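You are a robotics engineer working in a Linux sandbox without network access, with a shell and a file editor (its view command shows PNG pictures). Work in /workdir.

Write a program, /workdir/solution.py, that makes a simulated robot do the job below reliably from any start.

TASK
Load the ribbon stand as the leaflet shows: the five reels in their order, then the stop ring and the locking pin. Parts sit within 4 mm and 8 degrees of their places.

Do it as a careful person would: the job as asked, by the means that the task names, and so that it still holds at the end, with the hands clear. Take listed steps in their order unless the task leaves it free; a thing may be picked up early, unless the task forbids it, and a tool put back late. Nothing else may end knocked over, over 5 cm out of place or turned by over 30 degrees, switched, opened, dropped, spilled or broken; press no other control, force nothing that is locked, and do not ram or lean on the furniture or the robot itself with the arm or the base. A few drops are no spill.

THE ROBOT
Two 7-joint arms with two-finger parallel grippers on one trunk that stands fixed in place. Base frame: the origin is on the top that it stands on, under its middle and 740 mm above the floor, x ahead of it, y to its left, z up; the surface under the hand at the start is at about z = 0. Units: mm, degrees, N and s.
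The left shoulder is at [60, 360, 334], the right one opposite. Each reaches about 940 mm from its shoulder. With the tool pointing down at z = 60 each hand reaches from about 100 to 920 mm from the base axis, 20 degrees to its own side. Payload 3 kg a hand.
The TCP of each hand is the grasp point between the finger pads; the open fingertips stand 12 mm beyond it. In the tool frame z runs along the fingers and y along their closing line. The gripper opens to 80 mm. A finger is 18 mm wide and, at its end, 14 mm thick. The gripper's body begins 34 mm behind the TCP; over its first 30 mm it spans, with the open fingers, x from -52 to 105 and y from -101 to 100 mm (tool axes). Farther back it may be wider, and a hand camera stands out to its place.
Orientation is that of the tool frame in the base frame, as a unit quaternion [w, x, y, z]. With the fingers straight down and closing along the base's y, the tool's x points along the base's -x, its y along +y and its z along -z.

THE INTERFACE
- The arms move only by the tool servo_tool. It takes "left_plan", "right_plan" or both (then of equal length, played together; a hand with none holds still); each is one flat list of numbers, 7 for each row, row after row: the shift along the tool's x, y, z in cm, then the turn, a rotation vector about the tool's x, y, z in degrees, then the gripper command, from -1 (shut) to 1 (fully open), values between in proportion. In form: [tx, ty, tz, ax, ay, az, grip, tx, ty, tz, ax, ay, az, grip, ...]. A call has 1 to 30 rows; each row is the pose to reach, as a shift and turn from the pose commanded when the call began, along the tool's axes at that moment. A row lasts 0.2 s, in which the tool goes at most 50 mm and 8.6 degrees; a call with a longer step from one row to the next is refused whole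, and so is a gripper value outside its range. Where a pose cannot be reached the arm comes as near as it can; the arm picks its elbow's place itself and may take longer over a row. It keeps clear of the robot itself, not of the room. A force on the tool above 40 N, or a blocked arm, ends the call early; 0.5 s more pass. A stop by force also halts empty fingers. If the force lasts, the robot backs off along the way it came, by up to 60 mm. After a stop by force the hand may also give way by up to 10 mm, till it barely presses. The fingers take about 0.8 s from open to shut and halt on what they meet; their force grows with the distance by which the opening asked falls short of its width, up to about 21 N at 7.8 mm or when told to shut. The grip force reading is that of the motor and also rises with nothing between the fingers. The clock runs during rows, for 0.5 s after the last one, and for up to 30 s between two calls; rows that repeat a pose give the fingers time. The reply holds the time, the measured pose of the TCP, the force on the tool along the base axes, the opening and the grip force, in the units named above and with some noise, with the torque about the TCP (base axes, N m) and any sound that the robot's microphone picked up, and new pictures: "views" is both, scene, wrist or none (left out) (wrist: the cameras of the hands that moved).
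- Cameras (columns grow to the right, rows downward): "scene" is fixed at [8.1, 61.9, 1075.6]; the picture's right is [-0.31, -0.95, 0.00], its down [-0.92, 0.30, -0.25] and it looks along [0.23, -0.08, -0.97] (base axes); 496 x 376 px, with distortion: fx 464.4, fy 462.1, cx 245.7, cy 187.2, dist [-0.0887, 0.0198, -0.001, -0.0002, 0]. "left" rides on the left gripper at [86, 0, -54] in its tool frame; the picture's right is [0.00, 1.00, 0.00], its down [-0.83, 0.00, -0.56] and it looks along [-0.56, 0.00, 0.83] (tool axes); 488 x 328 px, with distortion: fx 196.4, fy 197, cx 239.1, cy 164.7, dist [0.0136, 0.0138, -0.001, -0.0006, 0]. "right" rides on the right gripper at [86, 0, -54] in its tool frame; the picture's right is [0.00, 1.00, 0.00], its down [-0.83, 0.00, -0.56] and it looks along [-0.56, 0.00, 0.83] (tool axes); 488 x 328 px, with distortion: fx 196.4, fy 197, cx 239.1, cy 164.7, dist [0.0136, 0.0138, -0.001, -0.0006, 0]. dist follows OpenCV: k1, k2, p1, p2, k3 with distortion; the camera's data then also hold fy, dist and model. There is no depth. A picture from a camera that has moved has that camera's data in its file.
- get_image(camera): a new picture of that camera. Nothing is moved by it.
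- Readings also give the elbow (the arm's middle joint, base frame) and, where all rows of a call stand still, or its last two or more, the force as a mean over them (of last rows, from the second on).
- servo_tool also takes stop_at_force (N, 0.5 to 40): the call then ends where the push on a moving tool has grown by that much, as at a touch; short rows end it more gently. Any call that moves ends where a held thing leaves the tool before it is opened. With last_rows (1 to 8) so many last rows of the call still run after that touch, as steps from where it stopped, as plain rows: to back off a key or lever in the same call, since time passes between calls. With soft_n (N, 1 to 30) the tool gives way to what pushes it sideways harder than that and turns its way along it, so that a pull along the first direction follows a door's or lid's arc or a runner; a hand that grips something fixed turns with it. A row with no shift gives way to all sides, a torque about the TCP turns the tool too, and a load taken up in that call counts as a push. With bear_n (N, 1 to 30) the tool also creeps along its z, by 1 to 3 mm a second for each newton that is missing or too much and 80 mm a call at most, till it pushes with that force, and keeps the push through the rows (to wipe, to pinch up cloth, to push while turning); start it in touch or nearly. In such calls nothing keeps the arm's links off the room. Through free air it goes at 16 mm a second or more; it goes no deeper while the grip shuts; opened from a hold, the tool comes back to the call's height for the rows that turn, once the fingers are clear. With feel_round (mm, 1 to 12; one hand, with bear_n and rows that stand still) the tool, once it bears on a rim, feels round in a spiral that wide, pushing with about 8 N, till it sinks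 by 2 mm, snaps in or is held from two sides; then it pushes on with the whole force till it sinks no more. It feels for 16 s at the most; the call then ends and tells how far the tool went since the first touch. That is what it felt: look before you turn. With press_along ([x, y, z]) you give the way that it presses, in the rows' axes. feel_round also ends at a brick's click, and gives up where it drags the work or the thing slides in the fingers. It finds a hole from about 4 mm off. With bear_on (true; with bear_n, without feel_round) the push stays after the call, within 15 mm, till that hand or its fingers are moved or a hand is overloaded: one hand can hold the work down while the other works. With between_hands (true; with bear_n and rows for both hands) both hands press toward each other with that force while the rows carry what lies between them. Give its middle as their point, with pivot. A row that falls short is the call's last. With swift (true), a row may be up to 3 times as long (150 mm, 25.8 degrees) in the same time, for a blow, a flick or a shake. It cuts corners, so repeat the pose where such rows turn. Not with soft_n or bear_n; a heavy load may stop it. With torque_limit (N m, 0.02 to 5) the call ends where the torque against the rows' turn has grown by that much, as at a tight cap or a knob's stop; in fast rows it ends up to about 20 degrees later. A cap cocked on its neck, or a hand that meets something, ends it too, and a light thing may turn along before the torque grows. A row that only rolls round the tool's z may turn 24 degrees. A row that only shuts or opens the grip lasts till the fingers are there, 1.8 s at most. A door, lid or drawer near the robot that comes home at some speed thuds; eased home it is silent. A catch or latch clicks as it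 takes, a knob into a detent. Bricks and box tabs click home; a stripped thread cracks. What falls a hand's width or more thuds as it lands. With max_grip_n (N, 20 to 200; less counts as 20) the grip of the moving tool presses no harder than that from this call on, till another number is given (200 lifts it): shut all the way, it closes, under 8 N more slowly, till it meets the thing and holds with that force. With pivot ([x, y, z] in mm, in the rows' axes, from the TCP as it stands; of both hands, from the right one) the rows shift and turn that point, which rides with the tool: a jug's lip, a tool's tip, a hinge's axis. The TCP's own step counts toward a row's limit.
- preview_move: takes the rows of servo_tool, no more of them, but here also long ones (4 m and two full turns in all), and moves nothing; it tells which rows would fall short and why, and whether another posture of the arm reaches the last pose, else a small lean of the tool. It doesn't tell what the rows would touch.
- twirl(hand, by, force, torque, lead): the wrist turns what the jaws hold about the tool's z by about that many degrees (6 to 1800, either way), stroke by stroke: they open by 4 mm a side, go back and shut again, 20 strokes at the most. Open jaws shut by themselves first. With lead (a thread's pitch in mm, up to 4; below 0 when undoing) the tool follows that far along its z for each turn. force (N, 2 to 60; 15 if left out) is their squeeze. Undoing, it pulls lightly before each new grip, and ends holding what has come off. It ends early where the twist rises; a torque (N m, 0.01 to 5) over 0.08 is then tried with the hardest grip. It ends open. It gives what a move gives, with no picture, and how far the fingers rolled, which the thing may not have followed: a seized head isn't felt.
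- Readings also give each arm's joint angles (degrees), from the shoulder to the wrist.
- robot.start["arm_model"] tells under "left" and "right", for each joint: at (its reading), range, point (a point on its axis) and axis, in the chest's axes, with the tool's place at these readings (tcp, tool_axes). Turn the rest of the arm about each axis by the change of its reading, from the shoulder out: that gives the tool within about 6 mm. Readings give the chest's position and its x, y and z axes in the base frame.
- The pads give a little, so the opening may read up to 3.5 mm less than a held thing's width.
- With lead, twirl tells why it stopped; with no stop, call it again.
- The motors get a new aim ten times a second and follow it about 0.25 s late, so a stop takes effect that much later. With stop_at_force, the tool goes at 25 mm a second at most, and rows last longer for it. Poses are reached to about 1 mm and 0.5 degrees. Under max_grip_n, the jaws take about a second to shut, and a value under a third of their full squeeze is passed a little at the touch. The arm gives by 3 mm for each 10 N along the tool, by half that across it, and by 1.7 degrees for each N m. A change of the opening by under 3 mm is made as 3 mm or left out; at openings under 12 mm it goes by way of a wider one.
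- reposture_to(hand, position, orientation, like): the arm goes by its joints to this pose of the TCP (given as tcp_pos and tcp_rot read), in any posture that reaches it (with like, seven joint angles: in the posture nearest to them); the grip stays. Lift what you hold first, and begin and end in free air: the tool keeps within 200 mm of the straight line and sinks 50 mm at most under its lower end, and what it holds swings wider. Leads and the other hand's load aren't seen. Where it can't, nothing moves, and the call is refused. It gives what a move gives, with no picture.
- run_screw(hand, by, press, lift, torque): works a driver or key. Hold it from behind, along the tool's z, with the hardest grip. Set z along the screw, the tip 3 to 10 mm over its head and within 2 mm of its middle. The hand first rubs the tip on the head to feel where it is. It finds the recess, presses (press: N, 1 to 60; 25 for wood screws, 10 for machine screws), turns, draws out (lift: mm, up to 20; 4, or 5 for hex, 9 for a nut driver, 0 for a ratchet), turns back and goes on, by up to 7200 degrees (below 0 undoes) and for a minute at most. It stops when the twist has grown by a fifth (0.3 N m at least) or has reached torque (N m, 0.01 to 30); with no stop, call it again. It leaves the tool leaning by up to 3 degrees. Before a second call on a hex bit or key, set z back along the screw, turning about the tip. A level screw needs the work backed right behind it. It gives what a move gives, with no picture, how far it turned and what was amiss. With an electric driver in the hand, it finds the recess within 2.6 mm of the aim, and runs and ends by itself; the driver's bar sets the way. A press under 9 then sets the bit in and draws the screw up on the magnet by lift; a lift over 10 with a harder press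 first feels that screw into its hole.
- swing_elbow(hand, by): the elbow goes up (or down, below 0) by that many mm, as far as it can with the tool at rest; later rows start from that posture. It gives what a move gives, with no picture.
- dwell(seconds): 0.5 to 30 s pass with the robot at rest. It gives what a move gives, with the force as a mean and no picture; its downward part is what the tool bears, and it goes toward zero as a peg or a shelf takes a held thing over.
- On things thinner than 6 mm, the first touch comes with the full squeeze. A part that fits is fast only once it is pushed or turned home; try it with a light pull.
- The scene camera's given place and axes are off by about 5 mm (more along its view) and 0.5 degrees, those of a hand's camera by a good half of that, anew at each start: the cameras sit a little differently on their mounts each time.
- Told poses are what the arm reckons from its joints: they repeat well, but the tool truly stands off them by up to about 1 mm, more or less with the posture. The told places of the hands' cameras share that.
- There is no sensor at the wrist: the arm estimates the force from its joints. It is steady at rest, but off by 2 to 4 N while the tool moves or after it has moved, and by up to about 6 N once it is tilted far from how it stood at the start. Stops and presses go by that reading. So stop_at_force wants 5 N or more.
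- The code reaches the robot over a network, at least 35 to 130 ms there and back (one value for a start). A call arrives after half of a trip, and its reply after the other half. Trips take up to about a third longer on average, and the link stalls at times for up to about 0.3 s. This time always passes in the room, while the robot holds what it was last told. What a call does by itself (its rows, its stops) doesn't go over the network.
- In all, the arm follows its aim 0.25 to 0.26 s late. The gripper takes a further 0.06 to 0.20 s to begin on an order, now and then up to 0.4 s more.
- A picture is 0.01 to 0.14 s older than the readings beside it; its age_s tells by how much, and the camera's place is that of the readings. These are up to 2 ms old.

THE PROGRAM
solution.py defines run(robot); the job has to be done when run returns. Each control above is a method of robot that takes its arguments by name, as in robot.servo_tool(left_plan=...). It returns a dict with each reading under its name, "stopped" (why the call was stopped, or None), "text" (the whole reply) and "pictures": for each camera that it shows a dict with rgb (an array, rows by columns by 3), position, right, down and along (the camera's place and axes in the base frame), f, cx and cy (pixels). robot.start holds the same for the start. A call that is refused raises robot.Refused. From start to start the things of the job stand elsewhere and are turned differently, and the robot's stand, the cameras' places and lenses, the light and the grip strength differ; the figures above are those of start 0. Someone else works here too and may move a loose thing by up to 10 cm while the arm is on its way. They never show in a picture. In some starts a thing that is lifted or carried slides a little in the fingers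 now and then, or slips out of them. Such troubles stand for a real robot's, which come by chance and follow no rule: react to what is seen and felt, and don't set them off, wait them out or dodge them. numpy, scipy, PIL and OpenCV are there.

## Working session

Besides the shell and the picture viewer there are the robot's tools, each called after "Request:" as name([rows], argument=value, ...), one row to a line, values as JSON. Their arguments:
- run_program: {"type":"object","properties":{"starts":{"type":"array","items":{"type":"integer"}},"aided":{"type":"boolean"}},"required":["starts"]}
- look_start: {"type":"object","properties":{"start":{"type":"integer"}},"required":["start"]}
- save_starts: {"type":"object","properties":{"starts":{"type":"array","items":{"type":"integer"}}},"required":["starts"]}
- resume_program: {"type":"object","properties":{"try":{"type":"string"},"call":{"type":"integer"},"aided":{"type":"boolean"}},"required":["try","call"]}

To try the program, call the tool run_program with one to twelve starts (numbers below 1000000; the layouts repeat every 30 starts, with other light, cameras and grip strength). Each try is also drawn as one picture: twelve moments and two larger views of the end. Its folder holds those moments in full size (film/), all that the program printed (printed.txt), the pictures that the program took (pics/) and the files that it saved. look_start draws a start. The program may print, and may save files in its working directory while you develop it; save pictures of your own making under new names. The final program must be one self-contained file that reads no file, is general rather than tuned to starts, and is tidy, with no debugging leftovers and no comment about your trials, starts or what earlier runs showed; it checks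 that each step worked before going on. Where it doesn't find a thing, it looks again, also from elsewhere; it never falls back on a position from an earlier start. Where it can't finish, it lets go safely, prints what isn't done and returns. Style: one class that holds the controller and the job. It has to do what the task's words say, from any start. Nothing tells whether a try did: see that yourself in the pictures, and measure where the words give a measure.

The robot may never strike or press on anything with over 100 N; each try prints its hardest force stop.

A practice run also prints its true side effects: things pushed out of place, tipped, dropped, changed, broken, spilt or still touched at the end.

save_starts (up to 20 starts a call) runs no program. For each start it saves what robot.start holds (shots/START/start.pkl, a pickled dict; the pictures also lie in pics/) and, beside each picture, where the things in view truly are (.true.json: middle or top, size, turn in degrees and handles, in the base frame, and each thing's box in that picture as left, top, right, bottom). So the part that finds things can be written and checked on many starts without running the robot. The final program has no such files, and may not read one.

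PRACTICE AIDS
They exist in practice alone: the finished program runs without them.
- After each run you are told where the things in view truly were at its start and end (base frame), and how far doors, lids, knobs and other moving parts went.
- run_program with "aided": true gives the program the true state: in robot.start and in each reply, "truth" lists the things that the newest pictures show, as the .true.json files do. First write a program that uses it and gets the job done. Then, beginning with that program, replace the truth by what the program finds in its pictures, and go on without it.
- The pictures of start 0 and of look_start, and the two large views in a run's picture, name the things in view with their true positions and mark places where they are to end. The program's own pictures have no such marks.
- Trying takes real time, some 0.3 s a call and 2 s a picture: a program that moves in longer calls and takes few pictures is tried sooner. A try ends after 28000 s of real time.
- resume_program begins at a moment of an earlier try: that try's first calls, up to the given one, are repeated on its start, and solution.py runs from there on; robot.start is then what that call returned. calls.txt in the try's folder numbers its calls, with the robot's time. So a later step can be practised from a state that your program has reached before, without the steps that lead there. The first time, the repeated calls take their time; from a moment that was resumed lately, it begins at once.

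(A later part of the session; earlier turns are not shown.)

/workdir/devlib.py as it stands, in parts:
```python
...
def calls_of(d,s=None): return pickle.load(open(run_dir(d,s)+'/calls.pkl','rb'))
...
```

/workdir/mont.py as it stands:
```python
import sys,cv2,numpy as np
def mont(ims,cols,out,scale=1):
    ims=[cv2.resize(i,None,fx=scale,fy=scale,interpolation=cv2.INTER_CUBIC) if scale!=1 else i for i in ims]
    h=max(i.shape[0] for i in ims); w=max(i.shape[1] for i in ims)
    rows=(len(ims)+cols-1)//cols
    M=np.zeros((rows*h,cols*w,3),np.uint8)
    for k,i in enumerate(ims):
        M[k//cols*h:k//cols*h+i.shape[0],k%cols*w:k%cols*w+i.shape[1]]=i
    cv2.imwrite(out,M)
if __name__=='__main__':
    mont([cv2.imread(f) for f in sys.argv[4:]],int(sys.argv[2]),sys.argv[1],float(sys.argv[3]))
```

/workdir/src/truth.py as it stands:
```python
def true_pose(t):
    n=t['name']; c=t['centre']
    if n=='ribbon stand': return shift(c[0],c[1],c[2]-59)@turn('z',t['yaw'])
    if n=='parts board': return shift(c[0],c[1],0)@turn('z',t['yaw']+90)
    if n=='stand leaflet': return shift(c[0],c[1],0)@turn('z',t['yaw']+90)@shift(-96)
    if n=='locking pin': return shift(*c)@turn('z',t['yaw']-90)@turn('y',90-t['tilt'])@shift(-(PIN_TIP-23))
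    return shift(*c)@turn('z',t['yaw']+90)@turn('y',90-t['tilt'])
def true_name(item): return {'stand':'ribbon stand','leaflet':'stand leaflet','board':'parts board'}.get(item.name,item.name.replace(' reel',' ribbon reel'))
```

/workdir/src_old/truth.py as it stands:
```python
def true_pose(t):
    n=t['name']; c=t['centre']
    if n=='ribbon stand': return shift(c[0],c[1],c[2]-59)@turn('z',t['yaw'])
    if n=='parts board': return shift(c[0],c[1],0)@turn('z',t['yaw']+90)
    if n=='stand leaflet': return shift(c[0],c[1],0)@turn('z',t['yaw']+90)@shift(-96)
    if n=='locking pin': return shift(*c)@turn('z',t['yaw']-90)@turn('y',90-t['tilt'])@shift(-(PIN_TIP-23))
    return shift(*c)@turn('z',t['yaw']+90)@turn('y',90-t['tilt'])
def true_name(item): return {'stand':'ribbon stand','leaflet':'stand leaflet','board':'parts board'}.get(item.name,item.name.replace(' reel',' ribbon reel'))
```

```bash
cd /workdir && export OMP_NUM_THREADS=1 OPENBLAS_NUM_THREADS=1; cat > c2.py <<'EOF'
from devlib import *
d,s=map(int,sys.argv[1:3]); st,C=calls_of(d,s); prev={}
for i,(n,k,r) in enumerate(C):
    if isinstance(r,str): continue
    for t in r.get('truth') or []:
        if t['name'] in sys.argv[3:]:
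            x=(t['centre'],t['tilt'],t['yaw'])
            if prev.get(t['name'])!=x: print(i+1,n,t['name'],x)
            prev[t['name']]=x
EOF
python3 c2.py 16 0 "ribbon stand" "locking pin"; python3 c2.py 16 1 "locking pin"; python3 c2.py 16 2 "stop ring"; grep -A14 "pick stop ring" runs/016_start2/printed.txt | head -30 | cut -c1-170
```

```text
1 servo_tool ribbon stand ([373.0, -66.0, 59.0], 0, 35.0)
1 servo_tool locking pin ([447.0, 275.0, 10.0], 90, -90.0)
231 servo_tool ribbon stand ([372.0, -61.0, 59.0], 0, 38.0)
286 servo_tool locking pin ([446.0, 275.0, 10.0], 90, -90.0)
287 servo_tool locking pin ([447.0, 275.0, 35.0], 90, -90.0)
288 servo_tool locking pin ([447.0, 275.0, 172.0], 90, -90.0)
289 reposture_to locking pin ([231.0, -33.0, 172.0], 90, 180.0)
290 servo_tool locking pin ([231.0, -34.0, 17.0], 91, 180.0)
291 servo_tool locking pin ([231.0, -34.0, 10.0], 90, 180.0)
300 servo_tool locking pin ([158.0, -5.0, 10.0], 90, 1.0)
315 servo_tool locking pin ([157.0, -11.0, 9.0], 87, -6.0)
316 servo_tool locking pin ([157.0, -10.0, 10.0], 90, -5.0)
330 servo_tool locking pin ([157.0, -11.0, 10.0], 90, -6.0)
331 servo_tool locking pin ([157.0, -11.0, 35.0], 90, -6.0)
332 servo_tool locking pin ([157.0, -10.0, 171.0], 90, -6.0)
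333 reposture_to locking pin ([229.0, -33.0, 171.0], 91, 1.0)
334 servo_tool locking pin ([230.0, -33.0, 16.0], 90, 1.0)
335 servo_tool locking pin ([230.0, -33.0, 10.0], 90, 1.0)
350 servo_tool locking pin ([230.0, -33.0, 35.0], 90, 1.0)
351 servo_tool locking pin ([229.0, -35.0, 169.0], 90, 1.0)
352 reposture_to locking pin ([421.0, -23.0, 181.0], 0, 105.0)
354 servo_tool locking pin ([423.0, -23.0, 141.0], 1, 106.0)
355 servo_tool locking pin ([422.0, -24.0, 141.0], 0, 106.0)
357 servo_tool locking pin ([422.0, -24.0, 132.0], 0, 106.0)
358 servo_tool locking pin ([422.0, -23.0, 132.0], 0, 105.0)
359 servo_tool locking pin ([422.0, -23.0, 132.0], 1, 105.0)
360 servo_tool locking pin ([422.0, -24.0, 133.0], 1, 105.0)
361 servo_tool locking pin ([422.0, -23.0, 141.0], 0, 106.0)
362 servo_tool locking pin ([422.0, -24.0, 163.0], 0, 106.0)
363 reposture_to locking pin ([422.0, -24.0, 180.0], 1, 120.0)
365 servo_tool locking pin ([422.0, -23.0, 141.0], 1, 120.0)
367 servo_tool locking pin ([423.0, -23.0, 132.0], 1, 121.0)
368 servo_tool locking pin ([423.0, -23.0, 131.0], 1, 120.0)
369 servo_tool locking pin ([422.0, -24.0, 132.0], 1, 120.0)
370 servo_tool locking pin ([423.0, -23.0, 132.0], 1, 120.0)
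372 servo_tool locking pin ([422.0, -24.0, 130.0], 1, 120.0)
373 servo_tool locking pin ([423.0, -24.0, 129.0], 0, 120.0)
374 servo_tool locking pin ([422.0, -24.0, 128.0], 0, 120.0)
375 servo_tool locking pin ([422.0, -23.0, 130.0], 0, 120.0)
376 servo_tool locking pin ([422.0, -24.0, 128.0], 0, 120.0)
377 servo_tool locking pin ([423.0, -24.0, 129.0], 0, 120.0)
378 servo_tool locking pin ([422.0, -23.0, 128.0], 0, 120.0)
380 servo_tool locking pin ([423.0, -24.0, 125.0], 0, 120.0)
381 servo_tool locking pin ([422.0, -23.0, 130.0], 1, 120.0)
382 servo_tool locking pin ([423.0, -22.0, 128.0], 0, 120.0)
383 servo_tool locking pin ([423.0, -23.0, 128.0], 0, 120.0)
384 servo_tool locking pin ([423.0, -22.0, 128.0], 0, 120.0)
385 servo_tool locking pin ([423.0, -22.0, 114.0], 1, 120.0)
386 servo_tool locking pin ([424.0, -23.0, 114.0], 6, 120.0)
412 servo_tool locking pin ([424.0, -23.0, 114.0], 7, 120.0)
413 servo_tool locking pin ([424.0, -23.0, 114.0], 6, 120.0)
1 servo_tool locking pin ([474.0, 230.0, 10.0], 90, 4.0)
301 servo_tool locking pin ([474.0, 230.0, 35.0], 90, 4.0)
302 servo_tool locking pin ([473.0, 230.0, 168.0], 90, 4.0)
303 reposture_to locking pin ([444.0, -10.0, 188.0], 63, 101.0)
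304 reposture_to locking pin ([327.0, -131.0, 181.0], 0, -10.0)
306 servo_tool locking pin ([325.0, -130.0, 140.0], 1, -11.0)
308 servo_tool locking pin ([325.0, -130.0, 132.0], 1, -11.0)
310 servo_tool locking pin ([325.0, -130.0, 130.0], 1, -11.0)
311 servo_tool locking pin ([326.0, -129.0, 129.0], 1, -10.0)
312 servo_tool locking pin ([325.0, -130.0, 129.0], 1, -10.0)
313 servo_tool locking pin ([325.0, -130.0, 128.0], 1, -11.0)
314 servo_tool locking pin ([325.0, -130.0, 128.0], 1, -10.0)
315 servo_tool locking pin ([326.0, -130.0, 129.0], 1, -10.0)
316 servo_tool locking pin ([325.0, -130.0, 127.0], 1, -11.0)
317 servo_tool locking pin ([325.0, -130.0, 125.0], 1, -11.0)
318 servo_tool locking pin ([325.0, -130.0, 129.0], 1, -10.0)
319 servo_tool locking pin ([326.0, -131.0, 128.0], 1, -10.0)
320 servo_tool locking pin ([327.0, -131.0, 128.0], 1, -11.0)
321 servo_tool locking pin ([326.0, -131.0, 128.0], 1, -11.0)
322 servo_tool locking pin ([327.0, -131.0, 127.0], 1, -11.0)
323 servo_tool locking pin ([325.0, -129.0, 142.0], 1, -11.0)
324 servo_tool locking pin ([325.0, -129.0, 162.0], 1, -11.0)
325 reposture_to locking pin ([325.0, -129.0, 181.0], 1, -11.0)
327 servo_tool locking pin ([325.0, -129.0, 141.0], 1, -11.0)
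329 servo_tool locking pin ([325.0, -130.0, 132.0], 1, -10.0)
330 servo_tool locking pin ([325.0, -130.0, 132.0], 1, -11.0)
332 servo_tool locking pin ([326.0, -129.0, 131.0], 1, -10.0)
334 servo_tool locking pin ([325.0, -130.0, 130.0], 2, -11.0)
335 servo_tool locking pin ([325.0, -129.0, 129.0], 1, -11.0)
336 servo_tool locking pin ([326.0, -130.0, 128.0], 1, -11.0)
337 servo_tool locking pin ([325.0, -129.0, 128.0], 1, -11.0)
338 servo_tool locking pin ([326.0, -129.0, 128.0], 1, -11.0)
339 servo_tool locking pin ([325.0, -129.0, 128.0], 1, -11.0)
340 servo_tool locking pin ([326.0, -131.0, 125.0], 1, -11.0)
341 servo_tool locking pin ([325.0, -129.0, 130.0], 1, -11.0)
342 servo_tool locking pin ([327.0, -130.0, 129.0], 1, -11.0)
343 servo_tool locking pin ([326.0, -131.0, 127.0], 1, -11.0)
344 servo_tool locking pin ([326.0, -130.0, 128.0], 1, -11.0)
345 servo_tool locking pin ([327.0, -130.0, 128.0], 1, -11.0)
346 servo_tool locking pin ([327.0, -130.0, 125.0], 1, -11.0)
347 servo_tool locking pin ([327.0, -131.0, 129.0], 1, -11.0)
348 servo_tool locking pin ([324.0, -129.0, 129.0], 1, -11.0)
349 servo_tool locking pin ([324.0, -129.0, 127.0], 1, -11.0)
350 servo_tool locking pin ([325.0, -128.0, 128.0], 1, -11.0)
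351 servo_tool locking pin ([325.0, -129.0, 128.0], 1, -11.0)
352 servo_tool locking pin ([325.0, -129.0, 125.0], 1, -11.0)
353 servo_tool locking pin ([324.0, -129.0, 130.0], 1, -11.0)
354 servo_tool locking pin ([328.0, -131.0, 128.0], 1, -11.0)
356 servo_tool locking pin ([327.0, -132.0, 128.0], 1, -11.0)
357 servo_tool locking pin ([328.0, -131.0, 129.0], 1, -11.0)
358 servo_tool locking pin ([327.0, -132.0, 114.0], 1, -11.0)
359 servo_tool locking pin ([329.0, -131.0, 114.0], 7, -11.0)
1 servo_tool stop ring ([218.0, 121.0, 30.0], 90, 174.0)
229 servo_tool stop ring ([217.0, 121.0, 55.0], 90, 170.0)
230 servo_tool stop ring ([218.0, 121.0, 175.0], 90, 180.0)
231 reposture_to stop ring ([425.0, -17.0, 173.0], 90, -170.0)
232 get_image stop ring ([425.0, -17.0, 173.0], 90, -169.0)
233 servo_tool stop ring ([425.0, -16.0, 96.0], 88, 19.0)
235 servo_tool stop ring ([426.0, -17.0, 96.0], 88, 30.0)
236 servo_tool stop ring ([425.0, -17.0, 173.0], 88, 29.0)
237 reposture_to stop ring ([509.0, -256.0, 267.0], 101, -112.0)
238 reposture_to stop ring ([430.0, -500.0, 378.0], 118, -140.0)
239 get_image stop ring ([431.0, -500.0, 378.0], 118, -140.0)
240 reposture_to stop ring ([401.0, -61.0, 378.0], 118, 155.0)
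242 reposture_to stop ring ([419.0, -20.0, 173.0], 88, 34.0)
244 servo_tool stop ring ([421.0, -19.0, 96.0], 88, 22.0)
246 servo_tool stop ring ([421.0, -20.0, 95.0], 88, 22.0)
247 servo_tool stop ring ([420.0, -20.0, 174.0], 88, 22.0)
248 reposture_to stop ring ([468.0, -374.0, 275.0], 103, 169.0)
249 reposture_to stop ring ([260.0, -560.0, 377.0], 118, 120.0)
250 get_image stop ring ([260.0, -560.0, 378.0], 118, 120.0)
251 reposture_to stop ring ([337.0, -396.0, 376.0], 117, 180.0)
252 reposture_to stop ring ([300.0, -220.0, 377.0], 118, -120.0)
253 get_image stop ring ([300.0, -219.0, 377.0], 118, -120.0)
254 reposture_to stop ring ([581.0, -288.0, 174.0], 89, -67.0)
256 reposture_to stop ring ([346.0, -400.0, 378.0], 118, -180.0)
257 get_image stop ring ([345.0, -400.0, 378.0], 118, -180.0)
258 reposture_to stop ring ([345.0, -130.0, 378.0], 118, -180.0)
260 reposture_to stop ring ([419.0, -20.0, 173.0], 88, 32.0)
262 servo_tool stop ring ([421.0, -19.0, 95.0], 88, 32.0)
264 servo_tool stop ring ([421.0, -19.0, 96.0], 88, 32.0)
265 servo_tool stop ring ([421.0, -19.0, 173.0], 88, 32.0)
266 reposture_to stop ring ([507.0, -254.0, 268.0], 101, -114.0)
267 reposture_to stop ring ([430.0, -499.0, 377.0], 118, -140.0)
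269 reposture_to stop ring ([403.0, -62.0, 376.0], 118, 155.0)
271 reposture_to stop ring ([191.0, 0.0, 173.0], 89, 93.0)
272 servo_tool stop ring ([190.0, 0.0, 23.0], 89, 94.0)
273 servo_tool stop ring ([190.0, 1.0, 18.0], 89, 97.0)
274 servo_tool stop ring ([190.0, 1.0, 18.0], 90, 0.0)
[219] t353 pick stop ring right cost 0.9 key [0 0] open 52 tool z [  0.   0. -10.]
   [222] loose stop ring n1 share 0.95 ratio 0.89 area 618 [0.95, 0.95, 0.96, 0.96] d[-2.   0.4 -0.1 -0.   0.   0.6] ERR[-0.7  1.4 -1. ] tilt 90.0/90
   [222] furn stand n1 share 0.96 ratio 0.75 area 7450 [0.96, 0.96] d[-2.4 -2.  -0.8  0.1  0.   0.2] ERR[ 1.9  0.  -0.1] yaw 0.6
   [224] loose stop ring n2 share 0.95 ratio 0.69 area 1753 [0.95, 0.95, 0.94, 0.95] d[-0.5 -0.   1.3 -0.   0.   0. ] ERR[-0.7  1.9  0.3] tilt 90.0/90
   [226] loose stop ring n3 share 0.96 ratio 0.77 area 4640 [0.96, 0.96, 0.97, 0.96] d[ 0.  -0.  -0.  -0.   0.1  0.1] ERR[-0.7  1.9  0.3] tilt 89.9/90
[230] t370 hang stop ring right cost 0.6
   [232] held stop ring n1 share 0.96 ratio 0.94 area 4621 [0.96, 0.95] d[-0.9  0.  -1.4 -0.  -1.9  0.2] ERR[-0.7  0.7  0.6] tilt 91.9/90
   [232] furn stand n1 share 0.53 ratio 0.38 area 15622 [0.53, 0.51] d[ 1.2 -1.2  0.8 -0.1 -0.1  0.1] ERR[4.6 2.5 0.8] yaw 0.5
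   [234] held stop ring n1 share 0.77 ratio 0.84 area 4336 [0.77, 0.78] d[-0.1  0.1  0.  -0.   1.5 -0.4] ERR[-0.5  0.3  0.3] tilt 88.5/88
   [234] furn stand n2 share 0.39 ratio 0.01 area 34902 [0.39, 0.24] REJECTED
Setback: the stand is not seen where it was.
[236] t383 survey
   [239] held stop ring n1 share 0.99 ratio 0.95 area 4626 [0.99, 0.99] d[ 0.1 -0.   0.   0.  -1.6  0.2] ERR[-0.4  0.3  1.2] tilt 119.6/118
   [241] held stop ring n1 share 0.96 ratio 0.94 area 4637 [0.96, 0.96] d[ 0.1 -0.   0.   0.  -0.5  0.1] ERR[-0.8  1.4  0.6] tilt 120.1/118
   [241] furn* leaflet n2 share 0.68 ratio 0.75 area 7389 [0.68, 0.6]
--
[275] t461 pick stop ring right cost 1.6 key [12  0] open 52 tool z [-0.  -2.1 -9.8]
   [278] loose stop ring n1 share 0.86 ratio 0.45 area 457 [0.86, 0.79, 0.85, 0.69] d[-0.5  0.8 -0.5  0.   0.1  0.6] ERR[ 0.5 -0.1  0.1] tilt 90.0/90
   [280] loose stop ring n2 share 0.87 ratio 0.29 area 1567 [0.87, 0.87, 0.87, 0.54] d[-0.4  0.   0.4  0.   0.  -0.6] ERR[0.6 0.3 0.5] tilt 90.0/90
   [282] loose stop ring n3 share 0.88 ratio 0.05 area 4710 [0.88, 0.87, 0.87, 0.41] REJECTED
   [282] loose* stop ring n1 share 0.27 ratio 0.00 area 3483 [0.27, 0.23, 0.11, 0.21] REJECTED
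Setback: the stop ring is not seen where it was.
[284] t476 survey
   [298] furn* leaflet n4 share 0.81 ratio 0.70 area 23567 [0.81, 0.81]
   [298] furn* board n4 share 0.87 ratio 0.98 area 27750 [0.87, 0.88]
   [298] furn* board n4 share 0.69 ratio 0.98 area 25825 [0.69, 0.68]
   [298] furn* stand n4 share 0.80 ratio 0.61 area 13447 [0.8, 0.8] ERR[-0.1 -0.8  0.8] yaw 0.2
   [298] loose* stop ring n4 share 0.48 ratio -0.00 area 72 [0.48, 0.26, 0.51, 0.35] REJECTED
   [298] rod stop ring n4 share 0.51 ratio -0.60 area 138 [0.51, 0.0] REJECTED
   [298] loose* locking pin n4 share 0.93 ratio 0.62 area 155 [0.93, 0.59, 0.89, 0.52] ERR[-0.6 -0.1  3.9] tilt 0.0/0
```

```bash
cd /workdir; ls; ls src runs; wc -l src/*.py; cat mk.py
```

```text
base.py
built.py
bundle.pkl
bundle.py
c1.py
c2.py
cams.pkl
colours.npy
devlib.py
ex1.py
ex2.py
ex3.py
feas.py
g0.py
k0.py
m1.py
m2.py
m3.py
mk.py
mont.py
ortho.py
p1.py
p2.py
p3.py
p4.py
p5.py
p6.py
pics
runs
shots
solution.py
src
src_old
start0
t1.py
t2.py
t3.py
t4.py
t5.py
t6.py
t7.py
t8.py
t9.py
truth30.pkl
v
runs:
003_start1
004_start2
005_start25
006_start0
007_start1
008_start27
009_start27
010_start1
011_start1
012_start1
013_start30
013_start31
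013_start32
013_start33
013_start34
013_start35
013_start36
013_start37
013_start38
013_start39
013_start40
013_start41
014_start42
014_start43
014_start44
014_start45
014_start46
014_start47
014_start48
014_start49
014_start50
014_start51
014_start52
014_start53
015_start54
015_start55
015_start56
015_start57
015_start58
015_start59
016_start0
016_start1
016_start11
016_start2

src:
a_space.py
b_shapes.py
c_vision.py
d_arm.py
e_job.py
f_job.py
g_job.py
log.py
spy.py
truth.py
x1.py
x2.py
x3.py
  129 src/a_space.py
  113 src/b_shapes.py
  240 src/c_vision.py
  115 src/d_arm.py
  369 src/e_job.py
  151 src/f_job.py
  199 src/g_job.py
   46 src/log.py
   30 src/spy.py
    9 src/truth.py
   37 src/x1.py
   32 src/x2.py
   20 src/x3.py
 1490 total
import sys,os
s=''.join(open(f'/workdir/src/{f}.py').read() for f in 'a_space b_shapes c_vision d_arm e_job f_job g_job'.split()+sys.argv[1:] if os.path.exists(f'/workdir/src/{f}.py'))
compile(s,'solution','exec'); open('/workdir/solution.py','w').write(s); print(len(s.splitlines()),'lines')
```

```bash
cd /workdir; cat src/a_space.py src/b_shapes.py
```

```text
"""Load the ribbon stand: five reels in the leaflet's order, the stop ring, the locking pin.

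The hand cameras find each thing by fitting a model of it to colours and edges. Grips and
arm postures are chosen against a model of the room. Units are mm, degrees and N.
"""
import itertools
from types import SimpleNamespace as Record

import cv2
import numpy as np
from scipy.spatial.transform import Rotation

inv = np.linalg.inv
norm = np.linalg.norm


# ---------------------------------------------------------------- frames and solids

def nudge(step):
    """The frame(s) for a shift and a rotation vector, six numbers each."""
    step = np.asarray(step, float)
    frame = np.zeros(step.shape[:-1] + (4, 4))
    spin = Rotation.from_rotvec(step[..., 3:].reshape(-1, 3), degrees=True)
    frame[..., :3, :3] = spin.as_matrix().reshape(step.shape[:-1] + (3, 3))
    frame[..., :3, 3] = step[..., :3]
    frame[..., 3, 3] = 1
    return frame


def step_between(start, end):
    """The shift and rotation vector from start to end, in the axes of start."""
    frame = inv(start) @ end
    spin = Rotation.from_matrix(frame[..., :3, :3].reshape(-1, 3, 3)).as_rotvec(degrees=True)
    return np.concatenate([frame[..., :3, 3], spin.reshape(frame.shape[:-2] + (3,))], -1)


def shift(x=0.0, y=0.0, z=0.0):
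    frame = np.eye(4)
    frame[:3, 3] = x, y, z
    return frame


def turn(axis, degrees):
    frame = np.eye(4)
    i, j = {"x": (1, 2), "y": (2, 0), "z": (0, 1)}[axis]
    c, s = np.cos(np.radians(degrees)), np.sin(np.radians(degrees))
    frame[i, i], frame[i, j], frame[j, i], frame[j, j] = c, -s, s, c
    return frame


def carry(frame, points):
    return points @ frame[..., :3, :3].swapaxes(-1, -2) + frame[..., None, :3, 3]


def heading(frame):
    return np.degrees(np.arctan2(frame[1, 0], frame[0, 0]))


def levelled(frame):
    """The frame rolled about its x until its y is level."""
    rise = np.degrees(np.arcsin(np.clip(frame[2, 0], -1, 1)))
    return shift(*frame[:3, 3]) @ turn("z", heading(frame)) @ turn("y", -rise)


def grounded(frame):
    """The frame set flat on the table."""
    return shift(*frame[:2, 3]) @ turn("z", heading(frame))


def aimed(frame, axis):
    """The frame turned the shortest way until its x lies along the axis."""
    old, new = frame[:3, 0], np.divide(axis, norm(axis))
    normal = np.cross(old, new)
    angle = np.degrees(np.arctan2(norm(normal), old @ new))
    return frame @ nudge(np.r_[0, 0, 0, normal @ frame[:3, :3] * angle / max(norm(normal), 1e-9)])


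def raised(frame, height):
    return shift(z=max(0.0, height - frame[2, 3])) @ frame


def box(low, high):
    low, high = np.array(low, float), np.array(high, float)
    return Record(frame=shift(*(low + high) / 2), half=(high - low) / 2, round=False)


def drum(start, end, radius):
    """A cylinder along x."""
    return Record(frame=shift((start + end) / 2), half=np.array([(end - start) / 2, radius, radius]), round=True)


def placed(frame, solids):
    return [Record(frame=frame @ s.frame, half=s.half, round=s.round) for s in solids]


def distance(solids, points):
    """Signed distance of each point from the nearest solid."""
    nearest = np.full(points.shape[:-1], np.inf)
    for solid in solids:
        x, y, z = np.moveaxis(np.abs((points - solid.frame[:3, 3]) @ solid.frame[:3, :3]), -1, 0)
        if solid.round:
            over = np.stack([x - solid.half[0], np.hypot(y, z) - solid.half[1]])
        else:
            over = np.stack([x - solid.half[0], y - solid.half[1], z - solid.half[2]])
        outside = np.sqrt((np.maximum(over, 0) ** 2).sum(0))
        nearest = np.minimum(nearest, outside + np.minimum(over.max(0), 0))
    return nearest


def first_hit(solids, eye, rays, shrink=0.0):
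    """How many ray lengths from the eye each ray meets a solid."""
    nearest = np.full(rays.shape[:-1], np.inf)
    for solid in solids:
        half = solid.half - shrink
        origin = (eye - solid.frame[:3, 3]) @ solid.frame[:3, :3]
        way = np.moveaxis(rays @ solid.frame[:3, :3], -1, 0) + 1e-9
        middle = [-o / w for o, w in zip(origin, way)]
        span = [h / np.abs(w) for h, w in zip(half, way)]
        if solid.round:
            square = way[1] ** 2 + way[2] ** 2
            mid = -(origin[1] * way[1] + origin[2] * way[2]) / square
            chord = mid ** 2 - (origin[1] ** 2 + origin[2] ** 2 - half[1] ** 2) / square
            middle[1:], span[1:] = [mid], [np.sign(chord) * np.sqrt(np.abs(chord))]
        enter = np.max(np.subtract(middle, span), 0)
        leave = np.min(np.add(middle, span), 0)
        nearest = np.minimum(nearest, np.where((enter < leave) & (enter > 0), enter, np.inf))
    return nearest


# ---------------------------------------------------------------- the things

RED, GOLD, GREEN, PINK, BLUE, BROWN, BRASS, WOOD, PLY, BLACK, PAPER, WHITE, TABLE, UNSEEN = range(14)
SHADES = {      # hue and its play; least and greatest saturation; least and greatest brightness
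    RED: (2, 12, 0.36, 2, 35, 300), GOLD: (42, 5, 0.45, 2, 60, 300), GREEN: (125, 45, 0.22, 2, 25, 300),
    PINK: (344, 14, 0.17, 0.62, 60, 300), BLUE: (212, 18, 0.18, 2, 40, 300), BROWN: (29.5, 4.5, 0.5, 2, 30, 300),
    BRASS: (55, 18, 0.36, 2, 30, 300), WOOD: (35, 6, 0.38, 0.68, 60, 300), PLY: (36, 10, 0.19, 0.4, 70, 300),
    BLACK: (0, 999, -1, 0.33, -50, 95), PAPER: (25, 45, -1, 0.16, 130, 300), WHITE: (0, 999, -1, 0.45, 45, 300),
    TABLE: (138, 32, 0.06, 0.24, 45, 300)}
REELS = {"red": (RED, 26), "gold": (GOLD, 20), "green": (GREEN, 26), "pink": (PINK, 20), "blue": (BLUE, 26)}
POST_FACE, ROD_TIP, CROSS_HOLE = -76.0, 79.2, 64.2      # along the stand, from its middle
ROD_HEIGHT, ROD_RADIUS, BORE = 95.15, 6.15, 6.33
PIN_SHOULDER, PIN_TIP = 25.1, 36.5                      # along the pin, from the middle of its head


def circle(count=48):
    angles = np.arange(count) * 2 * np.pi / count
    return np.c_[np.cos(angles), np.sin(angles)]


def oblong(width, height, across, upward):
    corners = np.array([[1, -1], [1, 1], [-1, 1], [-1, -1], [1, -1]]) * [width / 2, height / 2]
    counts = (upward, across, upward, across)
    return np.concatenate([np.linspace(a, b, n, endpoint=False) for a, b, n in zip(corners, corners[1:], counts)])


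def loft(section, profile, frame=np.eye(4)):
    """Sweep a section along x. A profile row is: x, scale, colour of the next band, its divisions."""
    bands = list(zip(profile, profile[1:]))
    rows = np.vstack([np.linspace(a[:2], b[:2], a[3], endpoint=False) for a, b in bands] + [profile[-1][:2]])
    along = np.broadcast_to(rows[:, None, :1], (len(rows), len(section), 1))
    here = carry(frame, np.concatenate([along, rows[:, None, 1:] * section], -1))
    there = np.roll(here, -1, 1)
    index = np.arange((len(rows) - 1) * len(section)).reshape(-1, len(section))
    return dict(
        centres=((here[:-1] + here[1:] + there[:-1] + there[1:]) / 4).reshape(-1, 3),
        areas=(np.cross(there[:-1] - here[1:], there[1:] - here[:-1]) / 2).reshape(-1, 3),
        colours=np.repeat([a[2] for a, _ in bands for _ in range(a[3])], len(section)),
        edges=np.vstack([np.stack([here[1:-1], there[1:-1]], 2), np.stack([there[:-1], there[1:]], 2)]).reshape(-1, 2, 3),
        sides=np.vstack([np.stack([index[:-1], index[1:]], 2), np.stack([index, np.roll(index, -1, 1)], 2)]).reshape(-1, 2))


def thing(name, colour, meshes, solids, **facts):
    """A model: faces with outward area vectors, the edges between them, and evenly spread spots."""
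    mesh = {key: np.concatenate([m[key] for m in meshes]) for key in meshes[0]}
    firsts = np.cumsum([0] + [len(m["centres"]) for m in meshes])
    mesh["sides"] = np.concatenate([m["sides"] + first for m, first in zip(meshes, firsts)])
    total = np.cumsum(norm(mesh["areas"], axis=1) * (mesh["colours"] != UNSEEN))
    spots = np.searchsorted(total, (np.arange(1, 301) * 0.618034) % 1 * total[-1])
    return Record(name=name, colour=colour, solids=solids, spots=spots, surface=total[-1],
                  pose=None, on_rod=False, home=False, **mesh, **facts)


def reel(name):
    colour, width = REELS[name]
    a, b, rim, label = width / 2 + 0.1, width / 2 - 1.55, 27.85, 23.8
    profile = [(a, BORE, UNSEEN, 1), (-a, BORE, WHITE, 2), (-a, 11.95, colour, 3), (-a, label, WHITE, 1), (-a, rim, WHITE, 1),
               (-b, rim, WHITE, 1), (-b, 26.3, colour, 6), (b, 26.3, WHITE, 1), (b, rim, WHITE, 1), (a, rim, WHITE, 1),
               (a, label, colour, 3), (a, 11.95, WHITE, 2), (a, BORE, UNSEEN, 1), (a - 0.01, BORE)]
    solids = [drum(-a, a, 26.4), drum(-a, -b, 28), drum(b, a, 28)]
    return thing(name + " reel", colour, [loft(circle(), profile)], solids, width=width, radius=28.0)


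def stop_ring():
    profile = [(6, BORE, UNSEEN, 1), (-6, BORE, BROWN, 4), (-6, 17, BROWN, 1), (-5, 17.9, BROWN, 4),
               (5, 17.9, BROWN, 1), (6, 17, BROWN, 4), (6, BORE, UNSEEN, 1), (5.99, BORE)]
    return thing("stop ring", BROWN, [loft(circle(), profile)], [drum(-6, 6, 18)], width=12, radius=18.0)


def locking_pin():
    profile = [(-9.5, 0, RED, 2), (-9.5, 5, RED, 3), (-5.5, 9.65, RED, 5), (5.5, 9.65, RED, 3), (9.6, 5.3, RED, 1),
               (9.6, 3.75, BRASS, 12), (PIN_SHOULDER, 3.75, BRASS, 1), (PIN_SHOULDER, 2, BRASS, 6),
               (PIN_TIP - 2, 2, BRASS, 2), (PIN_TIP, 0.9, BRASS, 1), (PIN_TIP, 0)]
    solids = [drum(-9.5, 9.6, 5.5), drum(-5.5, 5.5, 9.8), drum(5, PIN_SHOULDER, 3.75), drum(PIN_SHOULDER, PIN_TIP - 1, 2)]
    return thing("locking pin", RED, [loft(circle(32), profile)], solids, width=19, radius=10.0)


def ribbon_stand():
    base = loft(oblong(102.8, 12, 14, 1), [(-97.7, 0, BLACK, 3), (-97.7, 1, BLACK, 24), (97.7, 1, BLACK, 3), (97.7, 0)], shift(z=6))
    post = loft(oblong(42, 104, 8, 16), [(-94.4, 0, WOOD, 4), (-94.4, 1, WOOD, 4), (-76.6, 1, WOOD, 4), (-76.6, 0)], shift(z=64))
    rod = loft(circle(), [(POST_FACE + 3, ROD_RADIUS, WOOD, 50), (ROD_TIP - 4.3, ROD_RADIUS, WOOD, 3),
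                          (ROD_TIP, 3.6, WOOD, 1), (ROD_TIP, 0)], shift(z=ROD_HEIGHT))
    hole = loft(circle(24), [(0, 2.6, WOOD, 1), (0, 2.25, UNSEEN, 1), (0, 0)],
                shift(CROSS_HOLE, 0, ROD_HEIGHT + ROD_RADIUS - 0.2) @ turn("y", -90))
    solids = [box((-97.7, -51.5, 0), (97.7, 51.5, 12)), box((-94.4, -21, 0), (-76.6, 21, 116))]
    solids += placed(shift(z=ROD_HEIGHT), [drum(POST_FACE, ROD_TIP - 3, ROD_RADIUS)])
    return thing("stand", BLACK, [base, post, rod, hole], solids)


def parts_board():
    slab = loft(oblong(210, 280, 20, 26), [(0, 0, UNSEEN, 1), (0, 1, PLY, 1), (16, 1, PLY, 12), (16, 0)],
                turn("z", 90) @ turn("y", -90) @ turn("x", 90))
    return thing("board", PLY, [slab], [box((-140, -105, 0), (140, 105, 16))])


SHEET = turn("y", -55)      # in the leaflet's frame: x up the sheet from its lower edge, z out of it


def leaflet():
    sheet = loft(oblong(420, 322, 30, 24), [(-2, 1, UNSEEN, 1), (0, 1, PAPER, 12), (0, 0)], SHEET @ shift(161) @ turn("y", -90))
    solids = placed(SHEET, [box((0, -210, -30), (322, 210, 0))]) + [box((100, -210, 0), (190, 210, 135))]
    return thing("leaflet", PAPER, [sheet], solids)


def finger_pads(opening):
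    """The clear edges of the two black pads in the tool's frame, as a model whose every edge is a contour."""
    lines = [((8.83, 1.5, 9.5), (8.83, 8.3, 9.5), 4), ((8.83, 9.3, 8.2), (8.83, 9.41, -4.6), 8),
             ((6.9, 7.62, -6.21), (-5.5, 7.58, -6.21), 6), ((-7.11, 1.5, -6.21), (-7.11, 6.6, -6.21), 4)]
    chains = [np.linspace(start, end, count + 1) + [0, opening / 2, 0] for start, end, count in lines]
    edges = np.concatenate([np.stack([chain[:-1], chain[1:]], 1) * [1, side, 1] for chain in chains for side in (1, -1)])
    return Record(edges=edges, sides=np.tile([0, 1], (len(edges), 1)), centres=np.zeros((2, 3)),
                  areas=np.array([[1, 0, 0], [-1, 0, 0]]), colours=np.array([BLACK, BLACK]), solids=[])
```

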